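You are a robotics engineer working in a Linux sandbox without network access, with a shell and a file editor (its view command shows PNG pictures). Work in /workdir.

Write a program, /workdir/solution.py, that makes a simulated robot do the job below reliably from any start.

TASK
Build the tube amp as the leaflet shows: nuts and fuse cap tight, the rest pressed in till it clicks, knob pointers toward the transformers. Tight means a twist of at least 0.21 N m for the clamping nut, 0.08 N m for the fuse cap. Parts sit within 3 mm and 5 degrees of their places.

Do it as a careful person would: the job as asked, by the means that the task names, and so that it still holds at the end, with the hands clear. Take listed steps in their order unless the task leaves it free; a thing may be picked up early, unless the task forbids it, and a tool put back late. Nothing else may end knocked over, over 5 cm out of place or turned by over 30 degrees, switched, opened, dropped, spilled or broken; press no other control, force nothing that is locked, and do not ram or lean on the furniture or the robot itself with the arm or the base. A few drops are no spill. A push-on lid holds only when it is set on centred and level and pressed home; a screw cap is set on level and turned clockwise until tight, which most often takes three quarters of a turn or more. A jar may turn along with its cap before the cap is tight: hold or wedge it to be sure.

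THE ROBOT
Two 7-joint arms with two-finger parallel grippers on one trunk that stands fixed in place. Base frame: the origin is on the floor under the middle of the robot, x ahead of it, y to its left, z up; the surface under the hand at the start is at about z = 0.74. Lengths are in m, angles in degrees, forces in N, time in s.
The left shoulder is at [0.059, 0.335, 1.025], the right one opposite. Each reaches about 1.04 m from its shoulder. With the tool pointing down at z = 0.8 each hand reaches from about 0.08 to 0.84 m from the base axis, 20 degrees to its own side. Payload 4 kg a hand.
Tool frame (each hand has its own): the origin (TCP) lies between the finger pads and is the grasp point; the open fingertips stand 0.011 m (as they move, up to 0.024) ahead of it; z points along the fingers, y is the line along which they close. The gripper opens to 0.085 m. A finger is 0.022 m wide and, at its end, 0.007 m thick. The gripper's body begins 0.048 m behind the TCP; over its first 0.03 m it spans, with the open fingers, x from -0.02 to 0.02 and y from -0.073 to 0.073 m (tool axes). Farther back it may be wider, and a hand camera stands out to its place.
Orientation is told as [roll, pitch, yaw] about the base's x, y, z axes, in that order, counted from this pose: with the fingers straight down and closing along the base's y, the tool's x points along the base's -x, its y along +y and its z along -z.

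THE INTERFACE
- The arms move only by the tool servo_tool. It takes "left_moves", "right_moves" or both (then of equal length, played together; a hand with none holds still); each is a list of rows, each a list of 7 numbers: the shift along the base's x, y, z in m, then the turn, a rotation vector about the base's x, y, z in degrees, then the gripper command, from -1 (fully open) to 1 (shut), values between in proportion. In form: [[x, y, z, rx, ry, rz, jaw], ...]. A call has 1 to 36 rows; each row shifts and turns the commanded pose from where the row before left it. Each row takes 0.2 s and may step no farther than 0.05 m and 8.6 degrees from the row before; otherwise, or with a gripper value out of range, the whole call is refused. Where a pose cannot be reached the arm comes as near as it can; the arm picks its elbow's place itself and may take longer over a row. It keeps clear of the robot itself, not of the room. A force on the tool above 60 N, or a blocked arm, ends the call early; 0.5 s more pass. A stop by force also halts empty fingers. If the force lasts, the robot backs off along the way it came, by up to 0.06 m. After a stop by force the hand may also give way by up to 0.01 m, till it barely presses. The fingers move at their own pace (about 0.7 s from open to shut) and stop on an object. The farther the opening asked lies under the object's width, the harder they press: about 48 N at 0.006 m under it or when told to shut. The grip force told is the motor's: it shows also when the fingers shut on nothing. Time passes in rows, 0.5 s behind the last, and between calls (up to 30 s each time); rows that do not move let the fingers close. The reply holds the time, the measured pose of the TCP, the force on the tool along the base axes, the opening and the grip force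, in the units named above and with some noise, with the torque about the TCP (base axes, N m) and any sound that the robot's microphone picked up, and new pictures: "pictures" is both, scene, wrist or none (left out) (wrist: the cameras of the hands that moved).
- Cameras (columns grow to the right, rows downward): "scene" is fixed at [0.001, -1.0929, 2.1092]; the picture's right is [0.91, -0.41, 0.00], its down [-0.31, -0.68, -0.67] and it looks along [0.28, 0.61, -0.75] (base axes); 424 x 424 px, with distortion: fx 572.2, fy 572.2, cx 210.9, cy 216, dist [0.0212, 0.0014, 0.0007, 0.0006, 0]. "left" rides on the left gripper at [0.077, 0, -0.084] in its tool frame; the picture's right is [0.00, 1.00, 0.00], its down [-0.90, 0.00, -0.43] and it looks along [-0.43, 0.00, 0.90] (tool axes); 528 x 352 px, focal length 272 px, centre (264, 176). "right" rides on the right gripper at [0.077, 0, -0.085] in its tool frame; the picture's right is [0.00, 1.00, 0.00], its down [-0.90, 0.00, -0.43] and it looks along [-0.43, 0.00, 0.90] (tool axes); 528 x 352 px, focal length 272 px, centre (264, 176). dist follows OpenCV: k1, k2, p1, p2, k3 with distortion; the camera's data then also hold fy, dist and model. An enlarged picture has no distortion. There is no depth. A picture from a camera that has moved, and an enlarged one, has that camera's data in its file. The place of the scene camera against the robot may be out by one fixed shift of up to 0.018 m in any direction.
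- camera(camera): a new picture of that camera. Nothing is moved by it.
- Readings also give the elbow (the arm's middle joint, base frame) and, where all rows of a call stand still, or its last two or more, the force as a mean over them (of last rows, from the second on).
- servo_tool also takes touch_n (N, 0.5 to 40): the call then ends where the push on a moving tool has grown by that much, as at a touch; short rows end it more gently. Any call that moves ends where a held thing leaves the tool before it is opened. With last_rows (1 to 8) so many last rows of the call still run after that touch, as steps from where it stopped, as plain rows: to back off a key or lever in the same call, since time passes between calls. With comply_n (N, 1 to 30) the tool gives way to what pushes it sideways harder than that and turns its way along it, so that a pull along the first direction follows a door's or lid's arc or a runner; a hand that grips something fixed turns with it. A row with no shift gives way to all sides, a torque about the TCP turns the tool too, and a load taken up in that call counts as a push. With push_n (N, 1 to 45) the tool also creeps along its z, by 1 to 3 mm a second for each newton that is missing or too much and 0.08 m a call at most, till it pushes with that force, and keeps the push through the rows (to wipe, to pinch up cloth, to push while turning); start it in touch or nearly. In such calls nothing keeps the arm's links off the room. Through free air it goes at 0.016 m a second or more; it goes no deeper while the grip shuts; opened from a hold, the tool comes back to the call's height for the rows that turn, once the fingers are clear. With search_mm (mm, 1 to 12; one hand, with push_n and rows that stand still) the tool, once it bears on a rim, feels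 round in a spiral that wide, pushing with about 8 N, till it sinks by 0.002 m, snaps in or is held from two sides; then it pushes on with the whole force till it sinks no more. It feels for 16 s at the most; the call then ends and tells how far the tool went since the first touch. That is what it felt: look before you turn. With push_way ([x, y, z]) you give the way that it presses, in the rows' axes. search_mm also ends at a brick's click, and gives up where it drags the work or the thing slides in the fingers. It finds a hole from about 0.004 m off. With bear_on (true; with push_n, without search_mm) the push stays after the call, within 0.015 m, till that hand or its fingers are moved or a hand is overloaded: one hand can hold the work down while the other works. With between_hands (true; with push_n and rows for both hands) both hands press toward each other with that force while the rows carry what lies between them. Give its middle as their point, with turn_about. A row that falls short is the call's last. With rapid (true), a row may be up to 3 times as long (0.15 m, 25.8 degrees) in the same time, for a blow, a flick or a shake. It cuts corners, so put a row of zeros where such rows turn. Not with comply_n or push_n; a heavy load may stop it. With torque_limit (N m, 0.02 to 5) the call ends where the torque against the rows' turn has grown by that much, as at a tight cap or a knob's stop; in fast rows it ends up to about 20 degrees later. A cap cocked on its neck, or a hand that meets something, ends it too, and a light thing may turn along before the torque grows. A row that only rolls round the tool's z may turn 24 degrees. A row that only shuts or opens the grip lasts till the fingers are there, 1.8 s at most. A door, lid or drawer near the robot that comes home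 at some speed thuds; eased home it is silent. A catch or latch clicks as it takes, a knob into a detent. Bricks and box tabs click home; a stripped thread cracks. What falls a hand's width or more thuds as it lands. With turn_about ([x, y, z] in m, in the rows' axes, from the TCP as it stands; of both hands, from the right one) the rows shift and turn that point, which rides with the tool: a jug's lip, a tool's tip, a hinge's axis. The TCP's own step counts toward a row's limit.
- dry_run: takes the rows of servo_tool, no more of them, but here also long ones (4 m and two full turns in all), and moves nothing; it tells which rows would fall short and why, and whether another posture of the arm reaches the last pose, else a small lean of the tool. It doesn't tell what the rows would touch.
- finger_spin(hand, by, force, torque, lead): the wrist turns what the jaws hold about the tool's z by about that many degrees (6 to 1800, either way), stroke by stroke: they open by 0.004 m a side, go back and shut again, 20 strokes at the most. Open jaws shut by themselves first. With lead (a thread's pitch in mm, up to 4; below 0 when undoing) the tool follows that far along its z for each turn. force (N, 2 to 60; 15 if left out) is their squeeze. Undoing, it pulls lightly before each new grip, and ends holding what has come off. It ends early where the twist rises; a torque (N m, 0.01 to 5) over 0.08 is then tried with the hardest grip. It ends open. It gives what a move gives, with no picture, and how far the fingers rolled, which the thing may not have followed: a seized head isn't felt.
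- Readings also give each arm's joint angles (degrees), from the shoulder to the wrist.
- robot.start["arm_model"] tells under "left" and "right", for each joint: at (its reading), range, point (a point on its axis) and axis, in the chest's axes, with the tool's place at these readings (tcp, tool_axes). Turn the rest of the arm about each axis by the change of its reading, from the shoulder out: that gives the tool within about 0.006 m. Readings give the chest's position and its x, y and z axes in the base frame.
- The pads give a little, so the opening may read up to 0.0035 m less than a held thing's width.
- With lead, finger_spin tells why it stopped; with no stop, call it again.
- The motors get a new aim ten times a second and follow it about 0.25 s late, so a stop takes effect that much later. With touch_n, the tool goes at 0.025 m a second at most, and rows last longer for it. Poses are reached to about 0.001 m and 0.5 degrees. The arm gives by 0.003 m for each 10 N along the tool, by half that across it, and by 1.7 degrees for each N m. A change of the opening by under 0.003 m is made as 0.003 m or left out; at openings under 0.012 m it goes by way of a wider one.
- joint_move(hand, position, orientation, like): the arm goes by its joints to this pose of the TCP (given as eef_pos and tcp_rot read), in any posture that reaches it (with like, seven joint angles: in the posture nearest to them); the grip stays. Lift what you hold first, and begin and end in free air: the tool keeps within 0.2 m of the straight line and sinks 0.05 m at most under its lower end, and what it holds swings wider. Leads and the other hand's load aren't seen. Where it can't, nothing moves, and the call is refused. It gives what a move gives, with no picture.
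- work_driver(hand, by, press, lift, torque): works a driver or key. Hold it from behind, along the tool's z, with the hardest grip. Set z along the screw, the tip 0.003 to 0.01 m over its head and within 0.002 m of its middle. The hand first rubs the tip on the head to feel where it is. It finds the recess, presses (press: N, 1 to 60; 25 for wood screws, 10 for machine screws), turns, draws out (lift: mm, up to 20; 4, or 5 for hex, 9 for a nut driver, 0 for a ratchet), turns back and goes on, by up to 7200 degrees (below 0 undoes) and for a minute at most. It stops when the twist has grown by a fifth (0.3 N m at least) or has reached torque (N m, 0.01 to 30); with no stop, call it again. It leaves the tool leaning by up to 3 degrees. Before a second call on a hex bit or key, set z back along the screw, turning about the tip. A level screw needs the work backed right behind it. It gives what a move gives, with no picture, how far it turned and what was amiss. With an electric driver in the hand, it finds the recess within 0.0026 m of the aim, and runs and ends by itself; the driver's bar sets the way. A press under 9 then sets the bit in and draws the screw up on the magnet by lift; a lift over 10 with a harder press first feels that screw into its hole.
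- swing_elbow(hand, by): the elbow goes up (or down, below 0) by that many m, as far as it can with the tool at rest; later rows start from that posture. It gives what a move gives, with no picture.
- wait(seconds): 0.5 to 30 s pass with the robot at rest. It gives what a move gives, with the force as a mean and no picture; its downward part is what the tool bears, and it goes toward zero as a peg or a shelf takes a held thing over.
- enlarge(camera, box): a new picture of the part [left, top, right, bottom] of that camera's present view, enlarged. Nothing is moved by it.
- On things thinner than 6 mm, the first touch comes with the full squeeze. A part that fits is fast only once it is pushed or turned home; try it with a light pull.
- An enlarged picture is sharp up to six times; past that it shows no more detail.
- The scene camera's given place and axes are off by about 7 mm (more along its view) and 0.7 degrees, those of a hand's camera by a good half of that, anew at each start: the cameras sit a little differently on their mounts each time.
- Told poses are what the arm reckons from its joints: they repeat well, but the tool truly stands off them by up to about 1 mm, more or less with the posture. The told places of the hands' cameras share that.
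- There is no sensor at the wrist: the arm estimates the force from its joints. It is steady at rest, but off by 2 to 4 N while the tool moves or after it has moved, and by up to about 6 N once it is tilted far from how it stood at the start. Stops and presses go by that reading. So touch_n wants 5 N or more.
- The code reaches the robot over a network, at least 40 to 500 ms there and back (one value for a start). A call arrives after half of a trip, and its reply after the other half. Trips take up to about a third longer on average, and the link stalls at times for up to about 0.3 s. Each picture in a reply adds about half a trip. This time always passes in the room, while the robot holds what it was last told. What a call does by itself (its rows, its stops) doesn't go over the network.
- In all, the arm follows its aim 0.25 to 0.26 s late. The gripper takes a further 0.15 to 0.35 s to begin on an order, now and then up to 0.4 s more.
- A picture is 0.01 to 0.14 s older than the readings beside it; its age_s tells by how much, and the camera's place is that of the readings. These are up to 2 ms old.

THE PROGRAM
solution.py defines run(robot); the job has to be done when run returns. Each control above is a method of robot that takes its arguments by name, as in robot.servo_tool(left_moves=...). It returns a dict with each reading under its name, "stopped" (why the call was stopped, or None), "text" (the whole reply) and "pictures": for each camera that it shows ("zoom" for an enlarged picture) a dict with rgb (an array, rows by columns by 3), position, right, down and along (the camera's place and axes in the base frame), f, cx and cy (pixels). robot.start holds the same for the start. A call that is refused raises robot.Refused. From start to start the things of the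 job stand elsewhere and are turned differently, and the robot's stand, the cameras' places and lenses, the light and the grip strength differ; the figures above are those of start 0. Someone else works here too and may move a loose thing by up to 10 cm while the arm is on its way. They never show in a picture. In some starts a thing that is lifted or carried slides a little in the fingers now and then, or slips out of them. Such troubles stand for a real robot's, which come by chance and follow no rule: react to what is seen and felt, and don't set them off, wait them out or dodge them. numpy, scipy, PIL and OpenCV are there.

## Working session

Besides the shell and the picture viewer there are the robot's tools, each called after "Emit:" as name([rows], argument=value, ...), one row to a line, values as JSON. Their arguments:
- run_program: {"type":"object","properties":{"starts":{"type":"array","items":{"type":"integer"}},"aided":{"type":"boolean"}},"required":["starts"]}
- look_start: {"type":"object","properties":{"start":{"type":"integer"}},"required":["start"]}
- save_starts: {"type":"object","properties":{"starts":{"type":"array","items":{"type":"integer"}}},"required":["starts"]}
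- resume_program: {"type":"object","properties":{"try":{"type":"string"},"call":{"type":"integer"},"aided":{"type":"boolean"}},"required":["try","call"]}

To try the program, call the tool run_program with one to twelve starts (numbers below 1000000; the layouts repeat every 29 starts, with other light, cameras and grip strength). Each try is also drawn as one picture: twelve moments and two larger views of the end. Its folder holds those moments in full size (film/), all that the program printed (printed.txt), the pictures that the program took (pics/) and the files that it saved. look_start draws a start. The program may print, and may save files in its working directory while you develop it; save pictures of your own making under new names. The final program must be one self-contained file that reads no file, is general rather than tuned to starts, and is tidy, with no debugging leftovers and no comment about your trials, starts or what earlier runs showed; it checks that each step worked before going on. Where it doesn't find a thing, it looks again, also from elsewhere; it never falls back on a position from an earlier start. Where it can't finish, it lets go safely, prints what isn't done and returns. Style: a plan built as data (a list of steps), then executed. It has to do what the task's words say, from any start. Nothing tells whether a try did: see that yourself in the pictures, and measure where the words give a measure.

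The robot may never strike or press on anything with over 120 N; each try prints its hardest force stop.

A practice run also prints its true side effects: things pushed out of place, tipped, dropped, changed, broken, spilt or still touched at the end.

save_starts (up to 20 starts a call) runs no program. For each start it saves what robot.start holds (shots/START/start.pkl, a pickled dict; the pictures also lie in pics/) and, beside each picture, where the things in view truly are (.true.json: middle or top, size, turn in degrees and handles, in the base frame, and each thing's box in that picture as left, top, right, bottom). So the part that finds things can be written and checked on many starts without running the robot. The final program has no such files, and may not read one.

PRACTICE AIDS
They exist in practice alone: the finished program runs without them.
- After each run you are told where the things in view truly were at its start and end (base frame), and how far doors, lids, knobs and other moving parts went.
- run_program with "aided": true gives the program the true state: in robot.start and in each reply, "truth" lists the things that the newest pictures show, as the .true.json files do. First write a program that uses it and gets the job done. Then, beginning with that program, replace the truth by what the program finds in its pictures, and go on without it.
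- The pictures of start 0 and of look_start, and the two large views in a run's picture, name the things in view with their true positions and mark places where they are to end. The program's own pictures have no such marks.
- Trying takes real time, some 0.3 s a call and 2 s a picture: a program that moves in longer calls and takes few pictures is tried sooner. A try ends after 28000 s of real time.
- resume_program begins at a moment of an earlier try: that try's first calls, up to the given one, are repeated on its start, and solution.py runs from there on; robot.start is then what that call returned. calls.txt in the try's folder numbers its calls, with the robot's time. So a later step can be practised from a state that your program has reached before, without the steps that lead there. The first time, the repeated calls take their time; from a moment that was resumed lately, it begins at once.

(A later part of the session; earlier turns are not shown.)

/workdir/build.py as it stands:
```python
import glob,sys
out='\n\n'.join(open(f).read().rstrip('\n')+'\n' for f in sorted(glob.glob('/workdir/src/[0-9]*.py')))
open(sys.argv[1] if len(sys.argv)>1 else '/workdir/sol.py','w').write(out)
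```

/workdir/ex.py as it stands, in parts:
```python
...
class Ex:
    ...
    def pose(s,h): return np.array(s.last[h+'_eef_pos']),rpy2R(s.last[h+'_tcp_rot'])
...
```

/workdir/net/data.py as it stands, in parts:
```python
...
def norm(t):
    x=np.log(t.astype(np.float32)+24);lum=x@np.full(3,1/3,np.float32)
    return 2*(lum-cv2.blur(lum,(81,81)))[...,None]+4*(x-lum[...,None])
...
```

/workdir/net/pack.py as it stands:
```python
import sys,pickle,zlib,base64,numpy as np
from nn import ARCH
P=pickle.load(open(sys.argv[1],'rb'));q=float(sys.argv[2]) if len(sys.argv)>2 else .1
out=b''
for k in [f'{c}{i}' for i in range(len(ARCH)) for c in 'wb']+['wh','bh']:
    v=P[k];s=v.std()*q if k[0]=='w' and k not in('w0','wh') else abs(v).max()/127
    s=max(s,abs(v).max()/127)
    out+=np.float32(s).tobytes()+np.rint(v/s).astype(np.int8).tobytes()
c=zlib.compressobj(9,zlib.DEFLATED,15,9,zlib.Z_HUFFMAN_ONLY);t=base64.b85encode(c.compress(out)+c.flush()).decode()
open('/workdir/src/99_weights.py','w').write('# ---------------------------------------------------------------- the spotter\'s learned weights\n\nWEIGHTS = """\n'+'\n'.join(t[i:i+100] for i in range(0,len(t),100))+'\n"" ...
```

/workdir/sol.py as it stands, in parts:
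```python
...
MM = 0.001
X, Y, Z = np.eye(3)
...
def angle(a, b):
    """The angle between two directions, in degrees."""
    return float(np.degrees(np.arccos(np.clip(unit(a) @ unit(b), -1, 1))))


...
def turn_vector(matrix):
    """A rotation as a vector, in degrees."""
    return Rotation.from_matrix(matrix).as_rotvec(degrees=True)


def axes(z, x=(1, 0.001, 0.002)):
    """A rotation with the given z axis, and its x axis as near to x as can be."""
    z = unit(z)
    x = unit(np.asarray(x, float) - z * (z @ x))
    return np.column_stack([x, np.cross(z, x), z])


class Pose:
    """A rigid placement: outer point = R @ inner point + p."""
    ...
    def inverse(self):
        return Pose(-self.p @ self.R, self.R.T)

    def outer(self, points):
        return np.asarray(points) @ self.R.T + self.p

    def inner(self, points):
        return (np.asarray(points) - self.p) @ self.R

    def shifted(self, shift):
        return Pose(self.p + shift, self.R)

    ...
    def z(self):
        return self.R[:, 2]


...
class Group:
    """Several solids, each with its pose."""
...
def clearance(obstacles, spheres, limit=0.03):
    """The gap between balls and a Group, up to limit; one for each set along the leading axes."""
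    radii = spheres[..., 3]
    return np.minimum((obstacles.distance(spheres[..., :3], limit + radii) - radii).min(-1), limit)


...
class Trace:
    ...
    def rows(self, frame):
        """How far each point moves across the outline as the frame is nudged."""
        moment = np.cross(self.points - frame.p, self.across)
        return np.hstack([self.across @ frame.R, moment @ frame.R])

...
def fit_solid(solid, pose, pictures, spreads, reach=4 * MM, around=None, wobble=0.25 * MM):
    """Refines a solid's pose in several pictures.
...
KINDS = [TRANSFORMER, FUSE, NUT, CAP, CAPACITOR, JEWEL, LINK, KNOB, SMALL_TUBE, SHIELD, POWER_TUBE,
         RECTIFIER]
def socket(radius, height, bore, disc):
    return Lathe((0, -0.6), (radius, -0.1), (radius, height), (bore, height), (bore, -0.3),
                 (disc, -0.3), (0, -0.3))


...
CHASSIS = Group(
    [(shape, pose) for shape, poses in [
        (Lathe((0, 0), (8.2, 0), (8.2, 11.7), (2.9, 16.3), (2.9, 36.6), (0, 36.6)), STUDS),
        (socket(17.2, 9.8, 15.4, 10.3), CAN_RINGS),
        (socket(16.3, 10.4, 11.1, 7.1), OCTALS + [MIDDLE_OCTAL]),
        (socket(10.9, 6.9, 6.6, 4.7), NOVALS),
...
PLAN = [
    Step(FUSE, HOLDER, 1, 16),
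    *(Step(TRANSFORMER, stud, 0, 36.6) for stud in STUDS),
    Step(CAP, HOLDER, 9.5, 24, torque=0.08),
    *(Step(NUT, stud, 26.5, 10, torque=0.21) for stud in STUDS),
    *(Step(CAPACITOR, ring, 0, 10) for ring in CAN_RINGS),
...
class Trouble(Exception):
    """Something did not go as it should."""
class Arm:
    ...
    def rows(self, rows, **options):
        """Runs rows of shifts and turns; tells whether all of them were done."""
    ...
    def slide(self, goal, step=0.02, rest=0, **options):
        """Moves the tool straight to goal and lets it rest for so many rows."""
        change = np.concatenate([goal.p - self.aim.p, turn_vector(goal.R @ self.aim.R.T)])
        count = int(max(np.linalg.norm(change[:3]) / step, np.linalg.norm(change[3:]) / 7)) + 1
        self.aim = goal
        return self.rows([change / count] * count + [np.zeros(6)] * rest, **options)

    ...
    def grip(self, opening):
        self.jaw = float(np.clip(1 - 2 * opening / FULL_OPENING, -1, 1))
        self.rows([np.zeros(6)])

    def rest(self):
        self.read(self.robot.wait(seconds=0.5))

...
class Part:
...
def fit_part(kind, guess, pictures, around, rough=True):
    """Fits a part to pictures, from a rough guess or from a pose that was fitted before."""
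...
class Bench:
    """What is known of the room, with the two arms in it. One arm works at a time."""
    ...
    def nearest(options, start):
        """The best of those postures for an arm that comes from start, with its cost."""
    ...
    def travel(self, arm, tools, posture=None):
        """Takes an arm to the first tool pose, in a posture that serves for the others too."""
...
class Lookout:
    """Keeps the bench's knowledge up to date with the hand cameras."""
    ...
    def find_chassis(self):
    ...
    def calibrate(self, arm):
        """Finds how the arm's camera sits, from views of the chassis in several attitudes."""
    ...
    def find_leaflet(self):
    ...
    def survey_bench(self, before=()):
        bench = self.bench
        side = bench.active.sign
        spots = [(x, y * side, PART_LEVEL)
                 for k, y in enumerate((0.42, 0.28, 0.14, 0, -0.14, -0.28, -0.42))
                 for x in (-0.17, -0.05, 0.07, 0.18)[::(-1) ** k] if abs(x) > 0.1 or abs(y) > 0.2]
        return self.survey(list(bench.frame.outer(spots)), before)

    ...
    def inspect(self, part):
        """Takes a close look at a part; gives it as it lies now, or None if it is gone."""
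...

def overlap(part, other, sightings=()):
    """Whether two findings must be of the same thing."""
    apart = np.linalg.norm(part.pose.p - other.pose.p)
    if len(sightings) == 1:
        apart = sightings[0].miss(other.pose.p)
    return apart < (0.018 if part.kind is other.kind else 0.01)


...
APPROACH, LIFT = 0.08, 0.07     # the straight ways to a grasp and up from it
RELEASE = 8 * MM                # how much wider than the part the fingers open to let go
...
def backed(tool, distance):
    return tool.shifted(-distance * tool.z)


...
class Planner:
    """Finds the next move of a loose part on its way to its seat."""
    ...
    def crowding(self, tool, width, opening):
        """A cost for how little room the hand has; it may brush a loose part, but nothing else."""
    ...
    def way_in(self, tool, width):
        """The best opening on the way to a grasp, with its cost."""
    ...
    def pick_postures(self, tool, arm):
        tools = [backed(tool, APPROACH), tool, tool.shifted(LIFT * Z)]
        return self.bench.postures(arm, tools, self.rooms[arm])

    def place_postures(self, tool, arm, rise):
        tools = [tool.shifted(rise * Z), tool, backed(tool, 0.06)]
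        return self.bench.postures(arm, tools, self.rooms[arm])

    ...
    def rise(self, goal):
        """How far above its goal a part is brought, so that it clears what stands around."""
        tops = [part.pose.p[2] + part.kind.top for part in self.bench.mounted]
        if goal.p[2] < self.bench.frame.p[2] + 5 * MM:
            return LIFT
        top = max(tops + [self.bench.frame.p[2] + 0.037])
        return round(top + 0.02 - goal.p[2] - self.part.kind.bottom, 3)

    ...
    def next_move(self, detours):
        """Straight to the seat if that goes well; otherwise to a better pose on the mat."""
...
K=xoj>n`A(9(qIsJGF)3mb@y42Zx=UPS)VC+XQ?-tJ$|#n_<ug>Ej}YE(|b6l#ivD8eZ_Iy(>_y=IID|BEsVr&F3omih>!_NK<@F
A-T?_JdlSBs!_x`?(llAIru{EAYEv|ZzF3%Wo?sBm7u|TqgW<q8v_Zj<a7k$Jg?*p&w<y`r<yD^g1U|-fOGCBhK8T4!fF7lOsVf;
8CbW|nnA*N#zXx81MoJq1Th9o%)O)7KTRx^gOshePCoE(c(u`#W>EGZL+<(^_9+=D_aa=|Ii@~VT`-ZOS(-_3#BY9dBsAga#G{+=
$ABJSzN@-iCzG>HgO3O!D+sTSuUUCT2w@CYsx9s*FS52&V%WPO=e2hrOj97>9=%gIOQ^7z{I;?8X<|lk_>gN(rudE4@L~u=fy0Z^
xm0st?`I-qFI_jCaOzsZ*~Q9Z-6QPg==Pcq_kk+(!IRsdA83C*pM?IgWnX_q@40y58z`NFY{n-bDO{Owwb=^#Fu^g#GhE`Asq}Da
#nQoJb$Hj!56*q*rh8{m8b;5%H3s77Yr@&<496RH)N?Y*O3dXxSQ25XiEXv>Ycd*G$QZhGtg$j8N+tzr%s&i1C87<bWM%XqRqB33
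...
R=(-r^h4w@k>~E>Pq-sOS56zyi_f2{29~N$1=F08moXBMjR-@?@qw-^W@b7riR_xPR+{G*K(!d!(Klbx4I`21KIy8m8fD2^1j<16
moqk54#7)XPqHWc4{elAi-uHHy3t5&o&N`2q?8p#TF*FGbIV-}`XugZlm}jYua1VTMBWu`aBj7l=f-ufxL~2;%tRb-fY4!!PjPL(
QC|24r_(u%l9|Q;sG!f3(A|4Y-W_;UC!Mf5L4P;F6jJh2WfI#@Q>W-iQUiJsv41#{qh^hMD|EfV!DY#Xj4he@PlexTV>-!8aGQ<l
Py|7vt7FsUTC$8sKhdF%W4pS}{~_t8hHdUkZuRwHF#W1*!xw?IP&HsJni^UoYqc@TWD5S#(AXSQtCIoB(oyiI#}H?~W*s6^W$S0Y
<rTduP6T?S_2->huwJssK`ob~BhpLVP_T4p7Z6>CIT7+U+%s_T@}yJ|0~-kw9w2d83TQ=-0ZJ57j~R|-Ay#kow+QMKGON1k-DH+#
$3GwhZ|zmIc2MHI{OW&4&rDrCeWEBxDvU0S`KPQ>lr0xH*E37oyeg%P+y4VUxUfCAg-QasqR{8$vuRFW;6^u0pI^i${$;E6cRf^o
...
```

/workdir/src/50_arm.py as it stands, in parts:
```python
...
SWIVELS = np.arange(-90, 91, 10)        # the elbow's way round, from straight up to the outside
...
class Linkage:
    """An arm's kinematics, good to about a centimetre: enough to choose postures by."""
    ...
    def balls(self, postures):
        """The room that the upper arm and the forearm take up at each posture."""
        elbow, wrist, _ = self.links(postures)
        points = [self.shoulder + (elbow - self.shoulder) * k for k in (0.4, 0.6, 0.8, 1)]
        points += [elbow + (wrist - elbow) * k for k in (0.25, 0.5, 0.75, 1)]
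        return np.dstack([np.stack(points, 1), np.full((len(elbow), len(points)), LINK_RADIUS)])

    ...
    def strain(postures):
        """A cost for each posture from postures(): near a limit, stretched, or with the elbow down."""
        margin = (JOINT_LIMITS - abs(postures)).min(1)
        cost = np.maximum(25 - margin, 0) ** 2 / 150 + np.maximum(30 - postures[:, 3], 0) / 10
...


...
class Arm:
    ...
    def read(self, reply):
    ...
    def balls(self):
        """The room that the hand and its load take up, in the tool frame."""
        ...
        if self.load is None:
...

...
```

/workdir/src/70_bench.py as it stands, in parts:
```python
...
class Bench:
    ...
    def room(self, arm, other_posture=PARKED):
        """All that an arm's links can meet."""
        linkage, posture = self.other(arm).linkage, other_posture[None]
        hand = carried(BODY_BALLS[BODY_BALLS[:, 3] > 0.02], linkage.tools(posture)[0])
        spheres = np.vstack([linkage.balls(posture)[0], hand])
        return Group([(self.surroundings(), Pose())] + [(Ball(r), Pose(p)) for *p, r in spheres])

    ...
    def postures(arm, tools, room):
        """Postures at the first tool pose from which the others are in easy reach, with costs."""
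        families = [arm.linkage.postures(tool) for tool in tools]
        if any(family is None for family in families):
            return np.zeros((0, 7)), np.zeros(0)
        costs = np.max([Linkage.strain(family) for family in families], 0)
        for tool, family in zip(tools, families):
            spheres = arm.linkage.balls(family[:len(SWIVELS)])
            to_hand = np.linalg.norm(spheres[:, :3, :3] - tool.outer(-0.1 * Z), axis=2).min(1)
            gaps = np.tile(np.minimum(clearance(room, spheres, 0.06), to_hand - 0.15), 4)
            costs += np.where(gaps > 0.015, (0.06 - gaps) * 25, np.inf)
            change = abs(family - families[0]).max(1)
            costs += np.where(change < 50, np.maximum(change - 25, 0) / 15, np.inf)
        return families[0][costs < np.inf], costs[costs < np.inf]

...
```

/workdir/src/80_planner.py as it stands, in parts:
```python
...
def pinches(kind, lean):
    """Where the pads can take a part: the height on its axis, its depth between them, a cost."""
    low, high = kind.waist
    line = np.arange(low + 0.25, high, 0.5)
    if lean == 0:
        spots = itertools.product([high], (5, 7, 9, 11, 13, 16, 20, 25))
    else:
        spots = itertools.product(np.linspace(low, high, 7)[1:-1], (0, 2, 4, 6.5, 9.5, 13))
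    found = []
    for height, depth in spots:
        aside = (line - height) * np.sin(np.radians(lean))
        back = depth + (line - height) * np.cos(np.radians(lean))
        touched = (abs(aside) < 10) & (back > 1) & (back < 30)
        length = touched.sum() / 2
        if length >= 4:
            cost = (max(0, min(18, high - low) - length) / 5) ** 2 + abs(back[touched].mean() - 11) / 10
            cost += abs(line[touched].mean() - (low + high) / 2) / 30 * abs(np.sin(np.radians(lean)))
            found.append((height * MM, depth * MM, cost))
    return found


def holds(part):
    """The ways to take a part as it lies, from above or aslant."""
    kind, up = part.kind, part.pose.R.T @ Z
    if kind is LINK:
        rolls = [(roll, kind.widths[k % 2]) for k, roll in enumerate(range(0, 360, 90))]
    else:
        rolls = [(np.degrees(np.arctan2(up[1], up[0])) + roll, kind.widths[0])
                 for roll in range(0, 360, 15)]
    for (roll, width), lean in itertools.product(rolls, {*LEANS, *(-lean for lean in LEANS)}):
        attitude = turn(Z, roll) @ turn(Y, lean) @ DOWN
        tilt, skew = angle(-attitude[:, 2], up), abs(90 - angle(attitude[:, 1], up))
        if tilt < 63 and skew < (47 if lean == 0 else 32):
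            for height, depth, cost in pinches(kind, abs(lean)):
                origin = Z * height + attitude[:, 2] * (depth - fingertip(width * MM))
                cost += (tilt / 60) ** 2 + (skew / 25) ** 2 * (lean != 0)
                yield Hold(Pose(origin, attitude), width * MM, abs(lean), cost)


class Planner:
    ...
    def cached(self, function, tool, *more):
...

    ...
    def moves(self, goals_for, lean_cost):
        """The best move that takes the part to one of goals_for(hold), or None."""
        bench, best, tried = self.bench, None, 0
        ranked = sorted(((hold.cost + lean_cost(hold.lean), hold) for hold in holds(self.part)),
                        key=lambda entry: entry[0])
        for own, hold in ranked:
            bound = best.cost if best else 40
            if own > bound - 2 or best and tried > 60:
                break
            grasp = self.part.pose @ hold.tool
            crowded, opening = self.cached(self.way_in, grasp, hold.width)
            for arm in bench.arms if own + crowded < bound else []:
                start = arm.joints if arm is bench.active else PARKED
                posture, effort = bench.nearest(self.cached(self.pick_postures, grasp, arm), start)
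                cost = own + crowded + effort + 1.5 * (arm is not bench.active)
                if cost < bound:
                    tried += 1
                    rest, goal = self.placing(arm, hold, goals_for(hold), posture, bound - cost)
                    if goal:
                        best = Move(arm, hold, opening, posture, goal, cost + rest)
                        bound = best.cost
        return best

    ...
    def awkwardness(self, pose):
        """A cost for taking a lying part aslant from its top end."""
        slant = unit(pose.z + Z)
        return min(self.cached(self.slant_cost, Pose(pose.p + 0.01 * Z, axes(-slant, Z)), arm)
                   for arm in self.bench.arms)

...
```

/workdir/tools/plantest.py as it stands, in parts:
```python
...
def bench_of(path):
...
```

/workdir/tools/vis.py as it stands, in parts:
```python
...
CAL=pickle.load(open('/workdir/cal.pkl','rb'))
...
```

```bash
cd /workdir/tools; cat > /tmp/brk.py <<'E'
import sys;sys.path.insert(0,'/workdir/tools');sys.argv=sys.argv[:1]
from plantest import *
import cProfile,pstats
path=list(CAL)[3];b=bench_of(path)
pr=cProfile.Profile();pr.enable()
for step in [PLAN[i] for i in(0,1,4,6,12,16)]:
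  for part in [p for p in b.loose if p.kind is step.kind]:
    P=Planner(b,part,step);m=P.next_move(0)
    if m is None: print(step.kind.name,'none',b.frame.inner(part.pose.p),part.pose.z);continue
    g=part.pose@m.hold.tool;t=m.goal@m.hold.tool
    o1=P.pick_postures(g,m.arm);o2=P.place_postures(t,m.arm,P.rise(m.goal))
    print(step.kind.name,m.hold.lean,f'tot {m.cost:.1f} hold {m.hold.cost:.1f} wayin {P.way_in(g,m.hold.width)[0]:.1f} pickpost {o1[1].min():.1f}/{b.nearest(o1,PARKED)[1]:.1f} crowd {P.crowding(t,m.hold.width,m.hold.width+RELEASE):.1f} placepost {o2[1].min():.1f}/{b.nearest(o2,m.posture)[1]:.1f}',m.posture.round())
pr.disable();pstats.Stats(pr).sort_stats('cumtime').print_stats(18)
E
OMP_NUM_THREADS=1 OPENBLAS_NUM_THREADS=1 python3 /tmp/brk.py | cut -c1-170
```

```text
fuse 0 tot 11.1 hold 1.8 wayin 0.0 pickpost 3.2/3.8 crowd 0.0 placepost 3.2/3.9 [  5.  36. -16.  91.  12.  55.  45.]
ring transformer 15 tot 12.0 hold 0.3 wayin 0.0 pickpost 3.1/3.9 crowd 0.0 placepost 3.3/4.0 [-15.  25.  -0. 119. -10.  46.  79.]
ring transformer 0 tot 11.2 hold 0.1 wayin 0.0 pickpost 4.0/5.6 crowd 0.0 placepost 3.2/4.0 [ 11.  69. -99. 128.  79.  99.  36.]
clamping nut 0 tot 9.7 hold 0.7 wayin 0.0 pickpost 2.9/3.5 crowd 0.0 placepost 3.3/3.9 [  5.  24.  -0. 116.  -0.  40. -33.]
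clamping nut 0 tot 9.7 hold 0.7 wayin 0.0 pickpost 3.0/3.7 crowd 0.0 placepost 3.3/3.8 [ 11.  29.   0. 107.  -1.  44. -46.]
can capacitor 0 tot 9.6 hold 0.1 wayin 0.0 pickpost 3.1/3.8 crowd 0.0 placepost 3.6/4.3 [ -4.  48. -13.  63.  10.  69.  66.]
can capacitor 30 tot 14.7 hold 1.1 wayin 0.0 pickpost 3.2/5.4 crowd 0.0 placepost 2.6/3.8 [ 12.  63. -45. 128. -80. -99.   6.]
small tube 30 tot 15.0 hold 1.3 wayin 0.1 pickpost 3.2/5.0 crowd 0.0 placepost 2.9/4.3 [ 19.  83. -70. 108. -24. -63.  80.]
small tube 0 tot 9.1 hold 0.1 wayin 0.0 pickpost 3.1/3.8 crowd 0.0 placepost 3.4/3.8 [ -4.  33. -17.  94.  12.  55.  52.]
power tube none [ 0.05112695  0.31636495 -0.03316886] [-0.10884435  0.99402718 -0.00792892]
power tube none [ 0.17536423  0.03014421 -0.04586011] [-0.06267284  0.99764691 -0.02779851]
         32738904 function calls (32738757 primitive calls) in 32.789 seconds

   Ordered by: cumulative time
   List reduced from 236 to 18 due to restriction <18>

   ncalls  tottime  percall  cumtime  percall filename:lineno(function)
       11    0.094    0.009   32.680    2.971 /workdir/sol.py:1574(next_move)
       24    0.057    0.002   32.587    1.358 /workdir/sol.py:1500(moves)
    78523    0.304    0.000   29.299    0.000 /workdir/sol.py:1442(cached)
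     1114    0.101    0.000   19.942    0.018 /workdir/sol.py:1477(placing)
     8509    0.552    0.000   16.849    0.002 /workdir/sol.py:1051(postures)
    55749    0.252    0.000   15.773    0.000 /workdir/sol.py:298(clearance)
    55759    3.653    0.000   15.428    0.000 /workdir/sol.py:211(distance)
     7112    0.029    0.000   14.350    0.002 /workdir/sol.py:1473(place_postures)
    27366    0.121    0.000   11.073    0.000 /workdir/sol.py:1448(crowding)
   408591    2.783    0.000    7.559    0.000 /workdir/sol.py:168(distance)
    10898    0.087    0.000    7.254    0.001 /workdir/sol.py:1457(way_in)
    25527    0.813    0.000    7.107    0.000 /workdir/sol.py:675(postures)
  1437061    3.848    0.000    3.848    0.000 {method 'reduce' of 'numpy.ufunc' objects}
    18553    0.430    0.000    2.606    0.000 /workdir/sol.py:668(balls)
     1397    0.005    0.000    2.595    0.002 /workdir/sol.py:1469(pick_postures)
```

```bash
cd /workdir; python3 - <<'E'
p='/workdir/src/50_arm.py';s=open(p).read()
s=s.replace("for k in (0.4, 0.6, 0.8, 1)]","for k in (0.5, 0.75, 1)]")
s=s.replace('''        spheres = np.vstack''','''        spheres = np.vstack''')
open(p,'w').write(s)
p='/workdir/src/70_bench.py';s=open(p).read()
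a=s.index("        costs = np.max([Linkage");b=s.index("        return families[0][costs")
s=s[:a]+'''        families = np.array(families)
        spheres = arm.linkage.balls(families[:, :len(SWIVELS)].reshape(-1, 7))
        spheres = spheres.reshape(len(tools), len(SWIVELS), -1, 4)
        hands = np.array([tool.outer(-0.1 * Z) for tool in tools])[:, None, None]
        to_hand = np.linalg.norm(spheres[:, :, :2, :3] - hands, axis=3).min(2) - 0.15
        gaps = np.tile(np.minimum(clearance(room, spheres, 0.05), to_hand).min(0), 4)
        change = abs(families - families[0]).max((0, 2))
        costs = np.max([Linkage.strain(family) for family in families], 0)
        costs += np.where(gaps > 0.015, (0.05 - gaps) * 50, np.inf)
        costs += np.where(change < 50, np.maximum(change - 25, 0) / 15, np.inf)
'''+s[b:]
open(p,'w').write(s)
p='/workdir/src/80_planner.py';s=open(p).read()
a=s.index("    if lean == 0:\n        spots");b=s.index("def holds(part)")
s=s[:a]+'''    if lean == 0:
        heights, depths = [high], (4, 6, 8, 10, 12, 14, 17, 20, 25)
    else:
        heights, depths = np.arange(low - 6, high + 7, 2), (-4, -2, 0, 2, 4, 6.5, 9.5, 13)
    found = {}
    for height, depth in itertools.product(heights, depths):
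        aside = (line - height) * np.sin(np.radians(lean))
        back = depth + (line - height) * np.cos(np.radians(lean))
        touched = (abs(aside) < 10.5) & (back > 0.7) & (back < 30)
        length = touched.sum() / 2
        if length >= 4:
            off_middle = line[touched].mean() - (low + high) / 2
            cost = (max(0, min(18, high - low) - length) / 5) ** 2 + abs(back[touched].mean() - 11) / 10
            cost += abs(off_middle * np.sin(np.radians(lean))) / 30
            key = depth, round(off_middle / 9)
            found[key] = min(found.get(key, (np.inf,)), (cost, height * MM, depth * MM))
    return list(found.values())


'''+s[b:]
s=s.replace("for height, depth, cost in pinches","for cost, height, depth in pinches").replace("pose.p + 0.01 * Z, axes(-slant","pose.p + 0.022 * slant, axes(-slant")
s=s.replace("self.cached(self.way_in, grasp, hold.width)","self.cached(self.way_in, grasp, hold.width)")
open(p,'w').write(s)
E
python3 build.py; cd tools; OMP_NUM_THREADS=1 OPENBLAS_NUM_THREADS=1 timeout 560 python3 plantest.py; cat ../net/t1.log
```

```text
0 20s fuse:l0F5 trans:l60F9 trans:r0F3 cap:r0F2 nut:r75L14 r45S20 l0F4 nut:l110L14 l45S20 r0F4 capac:r60F10 capac:r60F8 jewel:r0F3 link:NONEknob:r0F2 knob:r0F1 small:r30F7 small:l60F12 shiel:l45F10 shiel:r45F9 power:l90L17 r45F9 power:l45F8 recti:l60F9 
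1 12s fuse:l0F4 trans:l0F1 trans:l0F2 cap:l0F1 nut:l0F3 nut:l110L13 l30S21 l0F3 capac:l30F7 capac:l30F7 jewel:r0F4 link:NONEknob:r90L14 l45F14 knob:r0F4 small:l45F10 small:l60F11 shiel:l45F11 shiel:l45F7 power:l0F2 power:l60S13 l0F2 recti:l60F11 
2 15s fuse:l0F4 trans:l60F9 trans:r0F3 cap:r0F2 nut:r0F2 nut:r0F5 capac:r60F12 capac:r30F9 jewel:r0F3 link:NONEknob:r0F2 knob:r0F3 small:l60F10 small:l60F15 shiel:r45F11 shiel:r90L14 r30F6 power:l45F10 power:l45F7 recti:l0F2 
3 14s fuse:l0F4 trans:l60F9 trans:l0F3 cap:r0F3 nut:l0F3 nut:l0F2 capac:r0F3 capac:r30F7 jewel:r0F2 link:NONEknob:r0F2 knob:l0F6 small:l45F7 small:l0F1 shiel:l30F6 shiel:r45F9 power:l90L16 l45F7 power:NONErecti:l0F1 
4 14s fuse:l0F4 trans:l0F2 trans:l60F9 cap:r0F3 nut:r15S12 r0F2 nut:r0F2 capac:r45F11 capac:r60F14 jewel:r0F2 link:NONEknob:r30F9 knob:r0F3 small:r45F7 small:l60F12 shiel:r45F15 shiel:r30F7 power:l0F2 power:l0F2 recti:l60F11 
5 17s fuse:l0F4 trans:l0F1 trans:l0F2 cap:l0F2 nut:l0F3 nut:l0F2 capac:r45F9 capac:r60F9 jewel:r0F4 link:NONEknob:r0F2 knob:r0F3 small:l60F10 small:l45F8 shiel:r60F10 shiel:r45F7 power:l90L17 l45F7 power:l45F8 recti:l60F13 
6 25s fuse:l0S9 l15F11 trans:l0F1 trans:r0F4 cap:r0F4 nut:r90L15 r45S20 l0F4 nut:r0F4 capac:r45F8 capac:r60F9 jewel:NONElink:NONEknob:r0F3 knob:r0F3 small:r45F8 small:l0F3 shiel:NONEshiel:l30F6 power:l60F12 power:l15F5 recti:l110L15 l45F7 
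7 21s fuse:l0F4 trans:l0F1 trans:l0F2 cap:l0F1 nut:l45S13 l0F2 nut:l0F3 capac:r60F10 capac:r60L19 r45F7 jewel:r0F3 link:NONEknob:l0F5 knob:r0F3 small:l45F10 small:l0F2 shiel:l90L14 r45F8 shiel:r110L14 r30F8 power:l110L17 l45F7 power:l45F9 recti:l60F10 
8 20s fuse:l0F4 trans:l60F9 trans:l0F2 cap:l0F2 nut:l45S14 l0F2 nut:l0F3 capac:l60F10 capac:r45F10 jewel:l0F4 link:NONEknob:l110L15 r45F14 knob:r0F2 small:l45F10 small:l45F9 shiel:l45F7 shiel:r30F8 power:l60F10 power:r60F13 recti:l0F2 
9 14s fuse:l0F4 trans:l0F2 trans:l0F3 cap:l0F2 nut:r0F4 nut:r0F2 capac:r60S12 r0F3 capac:r45F8 jewel:r0F3 link:NONEknob:r0F2 knob:r0F3 small:l90L18 r45F9 small:l30F9 shiel:r60F15 shiel:r60F9 power:l0F2 power:l45F8 recti:l75L15 l45F7 
10 15s fuse:l0F4 trans:l0F2 trans:l0F3 cap:r0F2 nut:r0F2 nut:r110L14 r45S20 r0F3 capac:r0F2 capac:r45F7 jewel:r0F3 link:NONEknob:r0F3 knob:r110L14 r45F13 small:l0F3 small:l60F15 shiel:r45F8 shiel:l60F11 power:l60F10 power:NONErecti:l0F2 
11 16s fuse:l0F4 trans:l0F2 trans:r0F4 cap:r0F1 nut:l30S13 l0F3 nut:r0F6 capac:r75L24 r45F7 capac:l45F9 jewel:r0F4 link:NONEknob:r0F1 knob:r0F3 small:l90L16 l60F8 small:l0F2 shiel:l60F9 shiel:l30F6 power:l45F8 power:l60F9 recti:l90L14 l45F7 
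12 19s fuse:l0F4 trans:l0F2 trans:l0F2 cap:r0S9 r0S13 r0S18 r0S24 nut:r135L15 l45S21 l0F2 nut:l0F4 capac:l30F6 capac:l45F7 jewel:r0F4 link:NONEknob:r45F11 knob:r0F3 small:l0F2 small:r30F9 shiel:r45F7 shiel:r45F9 power:l90L16 l45F7 power:l45F8 recti:l0F1 
13 14s fuse:r0F4 trans:r0F2 trans:r0F2 cap:r0F2 nut:r0F3 nut:r0F3 capac:l60F12 capac:r60F10 jewel:r0F3 link:NONEknob:r0F2 knob:r110L13 r30F11 small:l60L26 l60F8 small:r45F10 shiel:r60F9 shiel:r60F12 power:l60F12 power:l15F7 recti:l0F2 
14 8s fuse:r0F4 trans:r0F1 trans:r0F1 cap:r0F1 nut:r0F2 nut:r0F3 capac:r45F10 capac:l60F11 jewel:l0F3 link:NONEknob:l0F2 knob:l0F3 small:l60F9 small:l0F2 shiel:r60F14 shiel:r45F7 power:l0F2 power:l45F7 recti:l0F2 
15 18s fuse:l0F4 trans:l0F2 trans:l0F2 cap:r0F4 nut:l30S14 l0F2 nut:l0F3 capac:r90L16 r45F7 capac:r45F8 jewel:r0F3 link:NONEknob:l30F11 knob:l0F3 small:l0F2 small:l60S12 l0F2 shiel:r60F11 shiel:l45F10 power:l60F11 power:r60F10 recti:r135L15 l45F8 
16 14s fuse:l0F4 trans:l0F2 trans:l0F3 cap:l0F2 nut:l0F3 nut:r0F4 capac:r60F9 capac:r110L15 r45F7 jewel:r0F3 link:NONEknob:r0F3 knob:r0F3 small:l110L16 r45F10 small:l30F6 shiel:r45F8 shiel:r30F11 power:l0F2 power:NONErecti:l0F2 
17 15s fuse:l0F4 trans:l0F1 trans:l0F1 cap:l60S14 r0F3 nut:l30S14 l0F1 nut:r0F4 capac:r45S10 r0F2 capac:r60F8 jewel:r0F3 link:NONEknob:r0F3 knob:r0F3 small:l0F2 small:l0F1 shiel:l60F12 shiel:l45F8 power:l0F2 power:l110L15 r45F8 recti:r30F7 
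18 19s fuse:l0F4 trans:l15F8 trans:l0F2 cap:r60S14 r0F2 nut:l0F4 nut:l30S12 l0F3 capac:r110L16 r45F7 capac:r30F7 jewel:r0F3 link:NONEknob:r0F3 knob:r0F2 small:l60F11 small:l60F9 shiel:l45F7 shiel:r60F10 power:r30F6 power:r90L14 r30F7 recti:l0F3 
19 18s fuse:l0F4 trans:l0F1 trans:l0F2 cap:l0F1 nut:l0F2 nut:l0F3 capac:l60F9 capac:r45F10 jewel:r0F3 link:NONEknob:r0F2 knob:r0F2 small:l90L24 r30F9 small:r45F8 shiel:l60F13 shiel:r60F12 power:l110L16 l45F7 power:r60F10 recti:l0F3 
20 20s fuse:l0F4 trans:l0F2 trans:l0F2 cap:r0F3 nut:l0F6 nut:l110L14 l45S22 l0F3 capac:r45F9 capac:r45F8 jewel:r0F3 link:NONEknob:r0F2 knob:r0F2 small:NONEsmall:NONEshiel:r30F7 shiel:r110L19 r45F8 power:r110L18 l45F8 power:l45F9 recti:l30F6 
21 17s fuse:l0F4 trans:l0F2 trans:l0F2 cap:l0F1 nut:r0F4 nut:r0F2 capac:r110L15 r45F8 capac:r135L15 r45F8 jewel:r0F3 link:NONEknob:r0F4 knob:r0F2 small:r110L16 r45F7 small:r135L16 l45F10 shiel:r45F9 shiel:r45F6 power:l0F2 power:l60S13 l0F2 recti:l0F2 
22 18s fuse:l0F4 trans:l0F1 trans:l0F2 cap:r0F3 nut:r0F3 nut:r0F2 capac:r30F8 capac:l60F11 jewel:NONElink:NONEknob:r90L16 r45F15 knob:l0F4 small:l0F1 small:l60F15 shiel:r45F10 shiel:r45F8 power:l0F2 power:l90L14 l45F6 recti:l110L15 l30F7 
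23 16s fuse:l0F4 trans:l0F2 trans:l0F2 cap:r0F3 nut:r0F2 nut:r0F2 capac:r75L19 l45F9 capac:l60F9 jewel:l0F3 link:NONEknob:r0F7 knob:r0F3 small:l45F12 small:l0F2 shiel:r45F9 shiel:l60F12 power:l45F8 power:l30F7 recti:l0F2 
24 12s fuse:l0F4 trans:l0F2 trans:l0F2 cap:l0F2 nut:r0F4 nut:r0F3 capac:r60F9 capac:l60F11 jewel:r0F3 link:NONEknob:r0F3 knob:r60F14 small:l0F2 small:r60F12 shiel:r110L14 r45F7 shiel:r45F6 power:l0F2 power:l0F2 recti:l0F1 
25 19s fuse:l0F4 trans:l60F9 trans:l0F1 cap:l0F2 nut:r0F5 nut:r0F2 capac:r45F7 capac:l45F9 jewel:l0F3 link:NONEknob:l0F1 knob:l0F3 small:l60F11 small:l60F14 shiel:l60F10 shiel:r45F10 power:l60F10 power:l45F10 recti:l0F2 
26 22s fuse:l0F4 trans:l0F2 trans:r0F3 cap:r0F3 nut:l30S14 l0F2 nut:l75L16 l45S20 l0F3 capac:l60F8 capac:r45F10 jewel:r0F3 link:NONEknob:r0F4 knob:l0F5 small:l45F7 small:l60F10 shiel:l60F9 shiel:r45F10 power:l90L18 l45F8 power:l60F10 recti:l0F2 
27 15s fuse:l0F5 trans:l0F2 trans:r0F3 cap:r0F1 nut:r0F3 nut:r0F2 capac:r60F9 capac:r45F6 jewel:r0F3 link:NONEknob:r0F2 knob:r0F1 small:l90L16 l45F7 small:r30F9 shiel:l45F10 shiel:r45F9 power:l0F3 power:l0F3 recti:l45F7 
28 24s fuse:r45F24 trans:l0F5 trans:l0F2 cap:l0F3 nut:l0F5 nut:l30S13 l0F2 capac:r60F11 capac:r60F8 jewel:r0F3 link:NONEknob:r0F3 knob:r110L14 r60S20 r0F2 small:l60F11 small:l90L14 l45F7 shiel:l60F9 shiel:r45F12 power:l0F2 power:r45F9 recti:l60F10 
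30 13s fuse:l0F4 trans:l0F1 trans:l0F2 cap:l0F1 nut:l0F3 nut:l110L14 l30S21 l0F3 capac:l30F7 capac:l30F7 jewel:r0F4 link:NONEknob:r90L14 l30F15 knob:r0F4 small:l45F10 small:l60F10 shiel:l60F11 shiel:l45F8 power:l0F2 power:l60F12 recti:l60F11 
20 6s h 2.388 fp 0.005 off 2.324 ang 39.956 sg 0.450 | val h 2.530 fp 0.006 off 1.980 ang 34.743 sg 0.400
200 67s h 2.502 fp 0.181 off 2.600 ang 34.195 sg 0.282 | val h 1.982 fp 0.276 off 2.780 ang 31.058 sg 0.226
1000 325s h 0.956 fp 0.187 off 2.132 ang 24.969 sg 0.150 | val h 0.557 fp 0.110 off 1.980 ang 20.127 sg 0.105
2000 649s h 0.574 fp 0.141 off 1.839 ang 19.336 sg 0.071 | val h 0.366 fp 0.085 off 1.686 ang 16.795 sg 0.079
3000 966s h 0.499 fp 0.128 off 1.720 ang 16.795 sg 0.060 | val h 0.372 fp 0.092 off 1.545 ang 14.582 sg 0.073
4000 1304s h 0.446 fp 0.119 off 1.653 ang 15.509 sg 0.053 | val h 0.364 fp 0.095 off 1.391 ang 13.765 sg 0.047
5000 1647s h 0.406 fp 0.110 off 1.609 ang 14.711 sg 0.044 | val h 0.357 fp 0.102 off 1.407 ang 13.961 sg 0.058
  0: n 34 p 0.90 p<.25 0.00 cls 1.00 wrong sign 0.765 ang 12.8 off 2.0
  1: n 25 p 0.84 p<.25 0.00 cls 1.00 wrong sign 0.000 ang 11.6 off 1.2
  2: n 71 p 0.90 p<.25 0.00 cls 1.00 wrong sign 0.014 ang 11.5 off 0.9
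  3: n 47 p 0.86 p<.25 0.00 cls 0.98 wrong sign 0.000 ang 8.4 off 0.7
  4: n 49 p 0.89 p<.25 0.00 cls 1.00 wrong sign 0.061 ang 18.0 off 1.4
  5: n 47 p 0.90 p<.25 0.00 cls 1.00 wrong sign 0.000 ang 11.1 off 1.0
  6: n 48 p 0.94 p<.25 0.00 cls 1.00 wrong sign 0.000 ang 16.9 off 1.4
  7: n 60 p 0.90 p<.25 0.00 cls 1.00 wrong sign 0.000 ang 15.3 off 0.8
  8: n 63 p 0.76 p<.25 0.06 cls 0.94 wrong sign 0.079 ang 13.2 off 1.2
  9: n 75 p 0.76 p<.25 0.03 cls 0.99 wrong sign 0.347 ang 8.4 off 1.5
  10: n 61 p 0.84 p<.25 0.00 cls 1.00 wrong sign 0.016 ang 12.3 off 1.6
  11: n 55 p 0.81 p<.25 0.00 cls 0.96 wrong sign 0.000 ang 9.7 off 1.6
  12: n 19 p 0.94 p<.25 0.00 cls 1.00 wrong sign 0.000 ang 22.3 off 0.9
```

```bash
cd /workdir
cat > src/90_job.py <<'E'
# ---------------------------------------------------------------- handling the parts

STILL = np.zeros(6)


class Builder:
    """Carries out the steps."""

    def __init__(self, robot):
        self.bench = Bench(robot)
        self.lookout = Lookout(self.bench)

    def prepare(self):
        self.lookout.find_chassis()
        for arm in self.bench.arms:
            self.lookout.calibrate(arm)
        self.lookout.find_leaflet()
        self.lookout.survey_bench()

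    def fetch(self, step, detours):
        """A loose part for this step, as a close look shows it, with its next move."""
        bench = self.bench
        for known in sorted((p for p in bench.loose if p.kind is step.kind), key=lambda p: -p.trust):
            part = self.lookout.inspect(known)
            move = part and Planner(bench, part, step).next_move(detours)
            if move:
                return part, move
        raise Trouble("no part that can be taken")

    def pick(self, part, move):
        arm, hold, bench = move.arm, move.hold, self.bench
        bench.travel(arm, [backed(part.pose @ hold.tool, APPROACH)], move.posture)
        arm.grip(move.opening)
        self.lookout.confirm(part, arm.photo(part.pose.p, 0.11))
        grasp = part.pose @ hold.tool
        arm.slide(backed(grasp, 0.025), rest=2)
        if not arm.slide(grasp, rest=3, touch_n=10):
            arm.slide(backed(grasp, APPROACH))
            raise Trouble("the fingers met something on the way to the " + part.kind.name)
        missed = grasp.inner(arm.tool.p) * [1, 0, 1]
        arm.grip(0)
        arm.rest()
        if not -4.5 * MM < arm.opening - hold.width < 2.5 * MM:
            arm.grip(max(move.opening, arm.opening + 6 * MM))
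            arm.slide(backed(grasp, APPROACH))
            raise Trouble(f"the fingers did not close on the {part.kind.name}")
        bench.loose.remove(part)
        arm.load = Part(part.kind, hold.tool.inverse().shifted(-missed))
        arm.slide(grasp.shifted(0.02 * Z), 0.007)
        arm.slide(grasp.shifted(LIFT * Z))

    def bring(self, arm, goal, rise):
        tool = goal @ arm.load.pose.inverse()
        self.bench.travel(arm, [tool.shifted(rise * Z), tool, backed(tool, 0.06)])

    def let_go(self, arm, width):
        part = Part(arm.load.kind, arm.tool @ arm.load.pose, trust=2)
        arm.load = None
        self.bench.loose.append(part)
        arm.grip(width + RELEASE)
        arm.rest()
        arm.aim = arm.tool
        arm.slide(backed(arm.tool, 0.06), 0.01)
        return part

    def put_down(self, arm, move):
        self.bring(arm, move.goal, LIFT)
        arm.rest()
        self.lookout.check_load(arm)
        tool = move.goal @ arm.load.pose.inverse()
        arm.slide(tool.shifted(0.012 * Z), rest=2)
        arm.slide(tool.shifted(-0.5 * MM * Z), 0.003, rest=2, touch_n=7)
        self.let_go(arm, move.hold.width)

    def mount(self, arm, move, step, rise):
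        bench = self.bench
        self.bring(arm, move.goal, rise)
        spin = (bench.frame @ step.seat).inverse() @ move.goal
        hover = (step.depth * MM + 0.015) * Z
        arm.slide((move.goal @ arm.load.pose.inverse()).shifted(hover), rest=4)
        self.lookout.check_load(arm)
        seat = self.lookout.check_chassis(arm, step) @ step.seat @ spin
        tool = seat @ arm.load.pose.inverse()

        def gap():
            return round((arm.tool.p - tool.p)[2] / MM, 1)

        entry = tool.shifted((step.depth + 3) * MM * Z)
        arm.slide(entry, 0.005, rest=4)
        aimed = tool.shifted((entry.p - arm.tool.p) * [1, 1, 0])
        arm.slide(aimed.shifted(-1 * MM * Z), 0.003, rest=2, touch_n=8)
        print("  touch", gap(), arm.force, arm.stopped)
        if gap() > step.depth - 2:
            arm.rows([STILL] * 5, push_n=10, search_mm=4, push_way=[0, 0, -1])
            print("  search", gap(), ((arm.tool.p - tool.p) / MM).round(1), arm.force, arm.stopped)
        if step.torque:
            for _ in range(3):
                arm.read(arm.robot.finger_spin(hand=arm.side, by=1080, force=25, torque=step.torque * 1.5, lead=1))
                print("  spin", gap(), arm.stopped, [l for l in arm.text.split("\n") if not l.startswith(("left", "right", "chest"))])
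                if arm.stopped:
                    break
        else:
            for push in (10, 20, 30, 45):
                arm.rows([STILL] * 8, push_n=push, push_way=[0, 0, -1])
                sound = [l for l in arm.text.split("\n") if not l.startswith(("left", "right", "chest"))]
                print("  push", push, gap(), ((arm.tool.p - tool.p) / MM).round(1), arm.force, arm.stopped, sound)
                if "click" in arm.text:
                    break
        part = self.let_go(arm, move.hold.width)
        part.pose = bench.frame @ step.seat
        seen = self.lookout.inspect(part)
        if seen:
            print("  seen", (part.pose.inner(seen.pose.p) / MM).round(1), round(angle(seen.pose.z, Z), 1), round(angle(seen.pose.R[:, 0], part.pose.R[:, 0]), 1), round(seen.support, 2))
            bench.loose.remove(seen)
        bench.loose = [p for p in bench.loose if p is not part]
        bench.mounted.append(part)

    def do(self, step):
        for detours in range(6):
            try:
                part, move = self.fetch(step, detours)
                rise = Planner(self.bench, part, step).rise(move.goal)
                self.pick(part, move)
                if move.final:
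                    self.mount(move.arm, move, step, rise)
                    return True
                self.put_down(move.arm, move)
            except Trouble as trouble:
                print(f"{step.kind.name}: {trouble}")
                if any(arm.load for arm in self.bench.arms):
                    raise
                if "no part" in str(trouble):
                    return False
        return False


def run(robot):
    builder = Builder(robot)
    builder.prepare()
    for step in PLAN:
        print(step.kind.name, builder.do(step))
E
python3 - <<'E'
p='/workdir/src/75_lookout.py';s=open(p).read()
s=s.replace('''

def overlap(part''','''
    def confirm(self, part, picture):
        """Checks by one more picture that a part still lies there, and refines its pose."""
        around = self.around(part)
        own = [view for view in part.views if view.side == picture.side] or part.views
        fit = fit_part(part.kind, part.pose, own + [picture], around, rough=False)
        alone = fit_solid(part.kind.look, fit.pose, [picture], [0.4, 0.4, 0.4, 0.3, 0.3, 0.01],
                          1.2 * MM, around)
        if alone.support < 0.55 * part.support or np.linalg.norm(alone.pose.p - part.pose.p) > 3 * MM:
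            raise Trouble(f"the {part.kind.name} is no longer where it was")
        part.pose = fit.pose

    def check_load(self, arm):
        """Sees how the part sits in the fingers."""
        load = arm.load
        picture = arm.photo(arm.tool.outer(load.pose.p), 2 * load.kind.body.reach + 0.03)
        centre = Pose(load.pose.p)
        solid = Group([(load.kind.look, centre.inverse() @ load.pose)])
        tight = fit_solid(solid, arm.tool @ centre, [picture], [.3, .2, .3, .2, .5, .2], 1.2 * MM)
        fit = fit_solid(solid, arm.tool @ centre, [picture], [2, .3, 2, .3, 4, .3], 4 * MM)
        change = (arm.tool @ centre).inverse() @ fit.pose
        print("  load", round(tight.support, 2), round(fit.support, 2), (change.p / MM).round(1), turn_vector(change.R).round(1), (fit.doubt[[0, 2]] / MM).round(2), np.degrees(fit.doubt[4]).round(2))

    def check_chassis(self, arm, step):
        """The chassis as this arm sees it near a socket, in its present posture."""
        picture = arm.photo(arm.chassis.outer(step.socket.p), 0.11)
        around = Group([(part.kind.body, part.pose) for part in self.bench.mounted]
                       + [(arm.load.kind.body, arm.tool @ arm.load.pose)])
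        fit = fit_solid(CHASSIS, arm.chassis, [picture], [1, 1, 0.1, 0.01, 0.01, 0.02], 2 * MM,
                        around, wobble=0.01 * MM)
        print("  chassis", round(fit.support, 2), (arm.chassis.inner(fit.pose.p) / MM).round(2))
        return fit.pose if fit.support > 0.25 else arm.chassis


def overlap(part''')
open(p,'w').write(s)
E
cat > dev.py <<'E'
"""dev harness: logs calls, keeps pictures and state"""
import sys,os,time,pickle,traceback,builtins
os.environ['OPENBLAS_NUM_THREADS']='1'
sys.path.insert(0,'/workdir')
import numpy as np,cv2
cv2.setNumThreads(0)
import sol
np.set_printoptions(precision=2,suppress=True,linewidth=200)
LOG=None;N=[0];T=[0]
def log(*a): LOG.write(' '.join(str(x) for x in a)+'\n');LOG.flush()
class Proxy:
    def __init__(s,r): s._r=r;s.start=r.start;s.Refused=r.Refused
    def __getattr__(s,name):
        f=getattr(s._r,name)
        def call(**k):
            try: r=f(**k)
            except s.Refused as x: N[0]+=1;log(f'#{N[0]}',name,'REFUSED',x);raise
            N[0]+=1;T[0]=r.get('t',T[0])
            if name in('camera','enlarge'): return r
            h=k.get('hand') or ('left' if 'left_moves' in k else 'right' if 'right_moves' in k else LAST[0]);LAST[0]=h
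            m=k.get(h+'_moves');o={a:b for a,b in k.items() if a not in('hand','position','orientation','like',h+'_moves')}
            ex=[l for l in r['text'].split('\n') if l and not l.startswith(('left_','right_','chest','t:'))]
            log(f"#{N[0]} t{r['t']:.0f} {name[:5]} {h[0]}",f"n{len(m)} {(np.sum(m,0)[:3]*1e3).round(1)} j{m[-1][6]:.2f}" if m else '',o or '','->',(np.array(r[h+'_eef_pos'])*1e3).round(1),'w%.1f'%(r[h+'_width']*1e3),'F',np.round(r[h+'_force']),*( ['q',np.round(r[h+'_joint angles']).astype(int)] if name=='joint_move' else []),r['stopped'] or '',ex or '')
            return r
        return call
LAST=['left']
def hook(cls,name,after=None,before=None):
    f=getattr(cls,name)
    def g(self,*a,**k):
        if before: before(self,*a,**k)
        r=f(self,*a,**k)
        if after: after(self,r,*a,**k)
        return r
    setattr(cls,name,g)
def pp(p): return (p.p,p.R)
def parts(L): return [(sol.KINDS.index(p.kind),pp(p.pose),p.support,p.trust) for p in L]
B=[None]
def desc(p):
    q=B[0].bench.frame.inverse()@p.pose
    return f"{p.kind.name} {(q.p*1e3).round(1)} tilt {sol.angle(q.z,sol.Z):.0f} az {np.degrees(np.arctan2(q.z[1],q.z[0])):.0f} sup {p.support:.2f} sure {p.sureness:.1f} n{len(p.views)}"
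def state(name):
    b=B[0].bench
    pickle.dump(dict(n=N[0],frame=pp(b.frame),leaflet=b.leaflet and pp(b.leaflet),loose=parts(b.loose),mounted=parts(b.mounted),active=b.active and b.active.side,
        arms=[(pp(a.mount),a.chassis and pp(a.chassis),a.jaw,pp(a.aim)) for a in b.arms]),open(f'state_{name}.pkl','wb'))
def restore(b,path):
    S=pickle.load(open(path,'rb'));P=lambda x:x and sol.Pose(*x);mk=lambda L:[sol.Part(sol.KINDS[k],P(q),t,s) for k,q,s,t in L]
    b.frame,b.leaflet,b.loose,b.mounted=P(S['frame']),P(S['leaflet']),mk(S['loose']),mk(S['mounted'])
    for a,(m,c,j,aim) in zip(b.arms,S['arms']):
        a.mount,a.chassis,a.jaw,a.aim=P(m),P(c),j,P(aim)
        if a.side==S['active']: b.active=a
    N[0]=S['n']
def install():
    global LOG
    LOG=open('log.txt','w');PF=open('pics.pkl','wb');K=[0]
    sol.print=lambda *a:(log(*a),builtins.print(*a) if not str(a[0]).startswith('  ') else None)
    def photo(arm,p,*a,**k):
        b=B[0].bench;p.i=K[0];K[0]+=1
        pickle.dump(dict(jpg=cv2.imencode('.jpg',p.rgb[...,::-1],[cv2.IMWRITE_JPEG_QUALITY,95,cv2.IMWRITE_JPEG_SAMPLING_FACTOR,cv2.IMWRITE_JPEG_SAMPLING_FACTOR_444])[1],f=p.f,c=p.centre,told=pp(p.told),mount=pp(arm.mount),tool=pp(p.tool),opening=p.opening,side=p.side,target=p.target,n=N[0],
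            by=sys._getframe(2).f_code.co_name,load=arm.load and parts([arm.load])[0],loose=parts(b.loose),mounted=parts(b.mounted),frame=pp(b.frame)),PF);PF.flush()
    hook(sol.Arm,'photo',photo)
    hook(sol.Builder,'__init__',lambda s,r,*a:B.__setitem__(0,s))
    hook(sol.Builder,'prepare',lambda s,r:[log('frame',s.bench.frame.p*1e3,[a.chassis.p*1e3 for a in s.bench.arms],'leaflet',s.bench.leaflet and s.bench.frame.inner(s.bench.leaflet.p)*1e3)]+[log('  ',desc(p)) for p in s.bench.loose])
    hook(sol.Lookout,'inspect',lambda s,r,p:log(f'  inspect pic{K[0]-1}',desc(r) if r else 'GONE '+p.kind.name))
    hook(sol.Planner,'next_move',lambda s,m,*a:log('  move',m and f"{m.arm.side} lean {m.hold.lean} cost {m.cost:.1f} {'seat' if m.final else 'stage'} open {m.opening*1e3:.0f} goal {(s.bench.frame.inner(m.goal.p)*1e3).round()} up {m.goal.z[2]:.0f}"))
    def step(s,st):
        i=[x is st for x in sol.PLAN].index(True);state(i);log(f'=== step {i} {st.kind.name} call {N[0]} t {T[0]:.0f} cpu {time.process_time():.0f} pic{K[0]}')
    hook(sol.Builder,'do',before=step)
def run(robot,resume=None,steps=None):
    install();robot=Proxy(robot)
    try:
        if resume is None and steps is None: return sol.run(robot)
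        b=sol.Builder(robot)
        if resume: restore(b.bench,resume)
        else: b.prepare()
        for i in steps: sol.print(sol.PLAN[i].kind.name,b.do(sol.PLAN[i]))
    except BaseException: log(traceback.format_exc());raise
    finally: log(f'END call {N[0]} t {T[0]:.0f} cpu {time.process_time():.0f}');state('end')
E
cat > solution.py <<'E'
import sys;sys.path.insert(0,"/workdir")
import dev
def run(robot): dev.run(robot,steps=range(0,7))
E
cd net; python3 pack.py t1.pkl; cd ..; python3 build.py; python3 -c "import dev"
```

```text
91667
```

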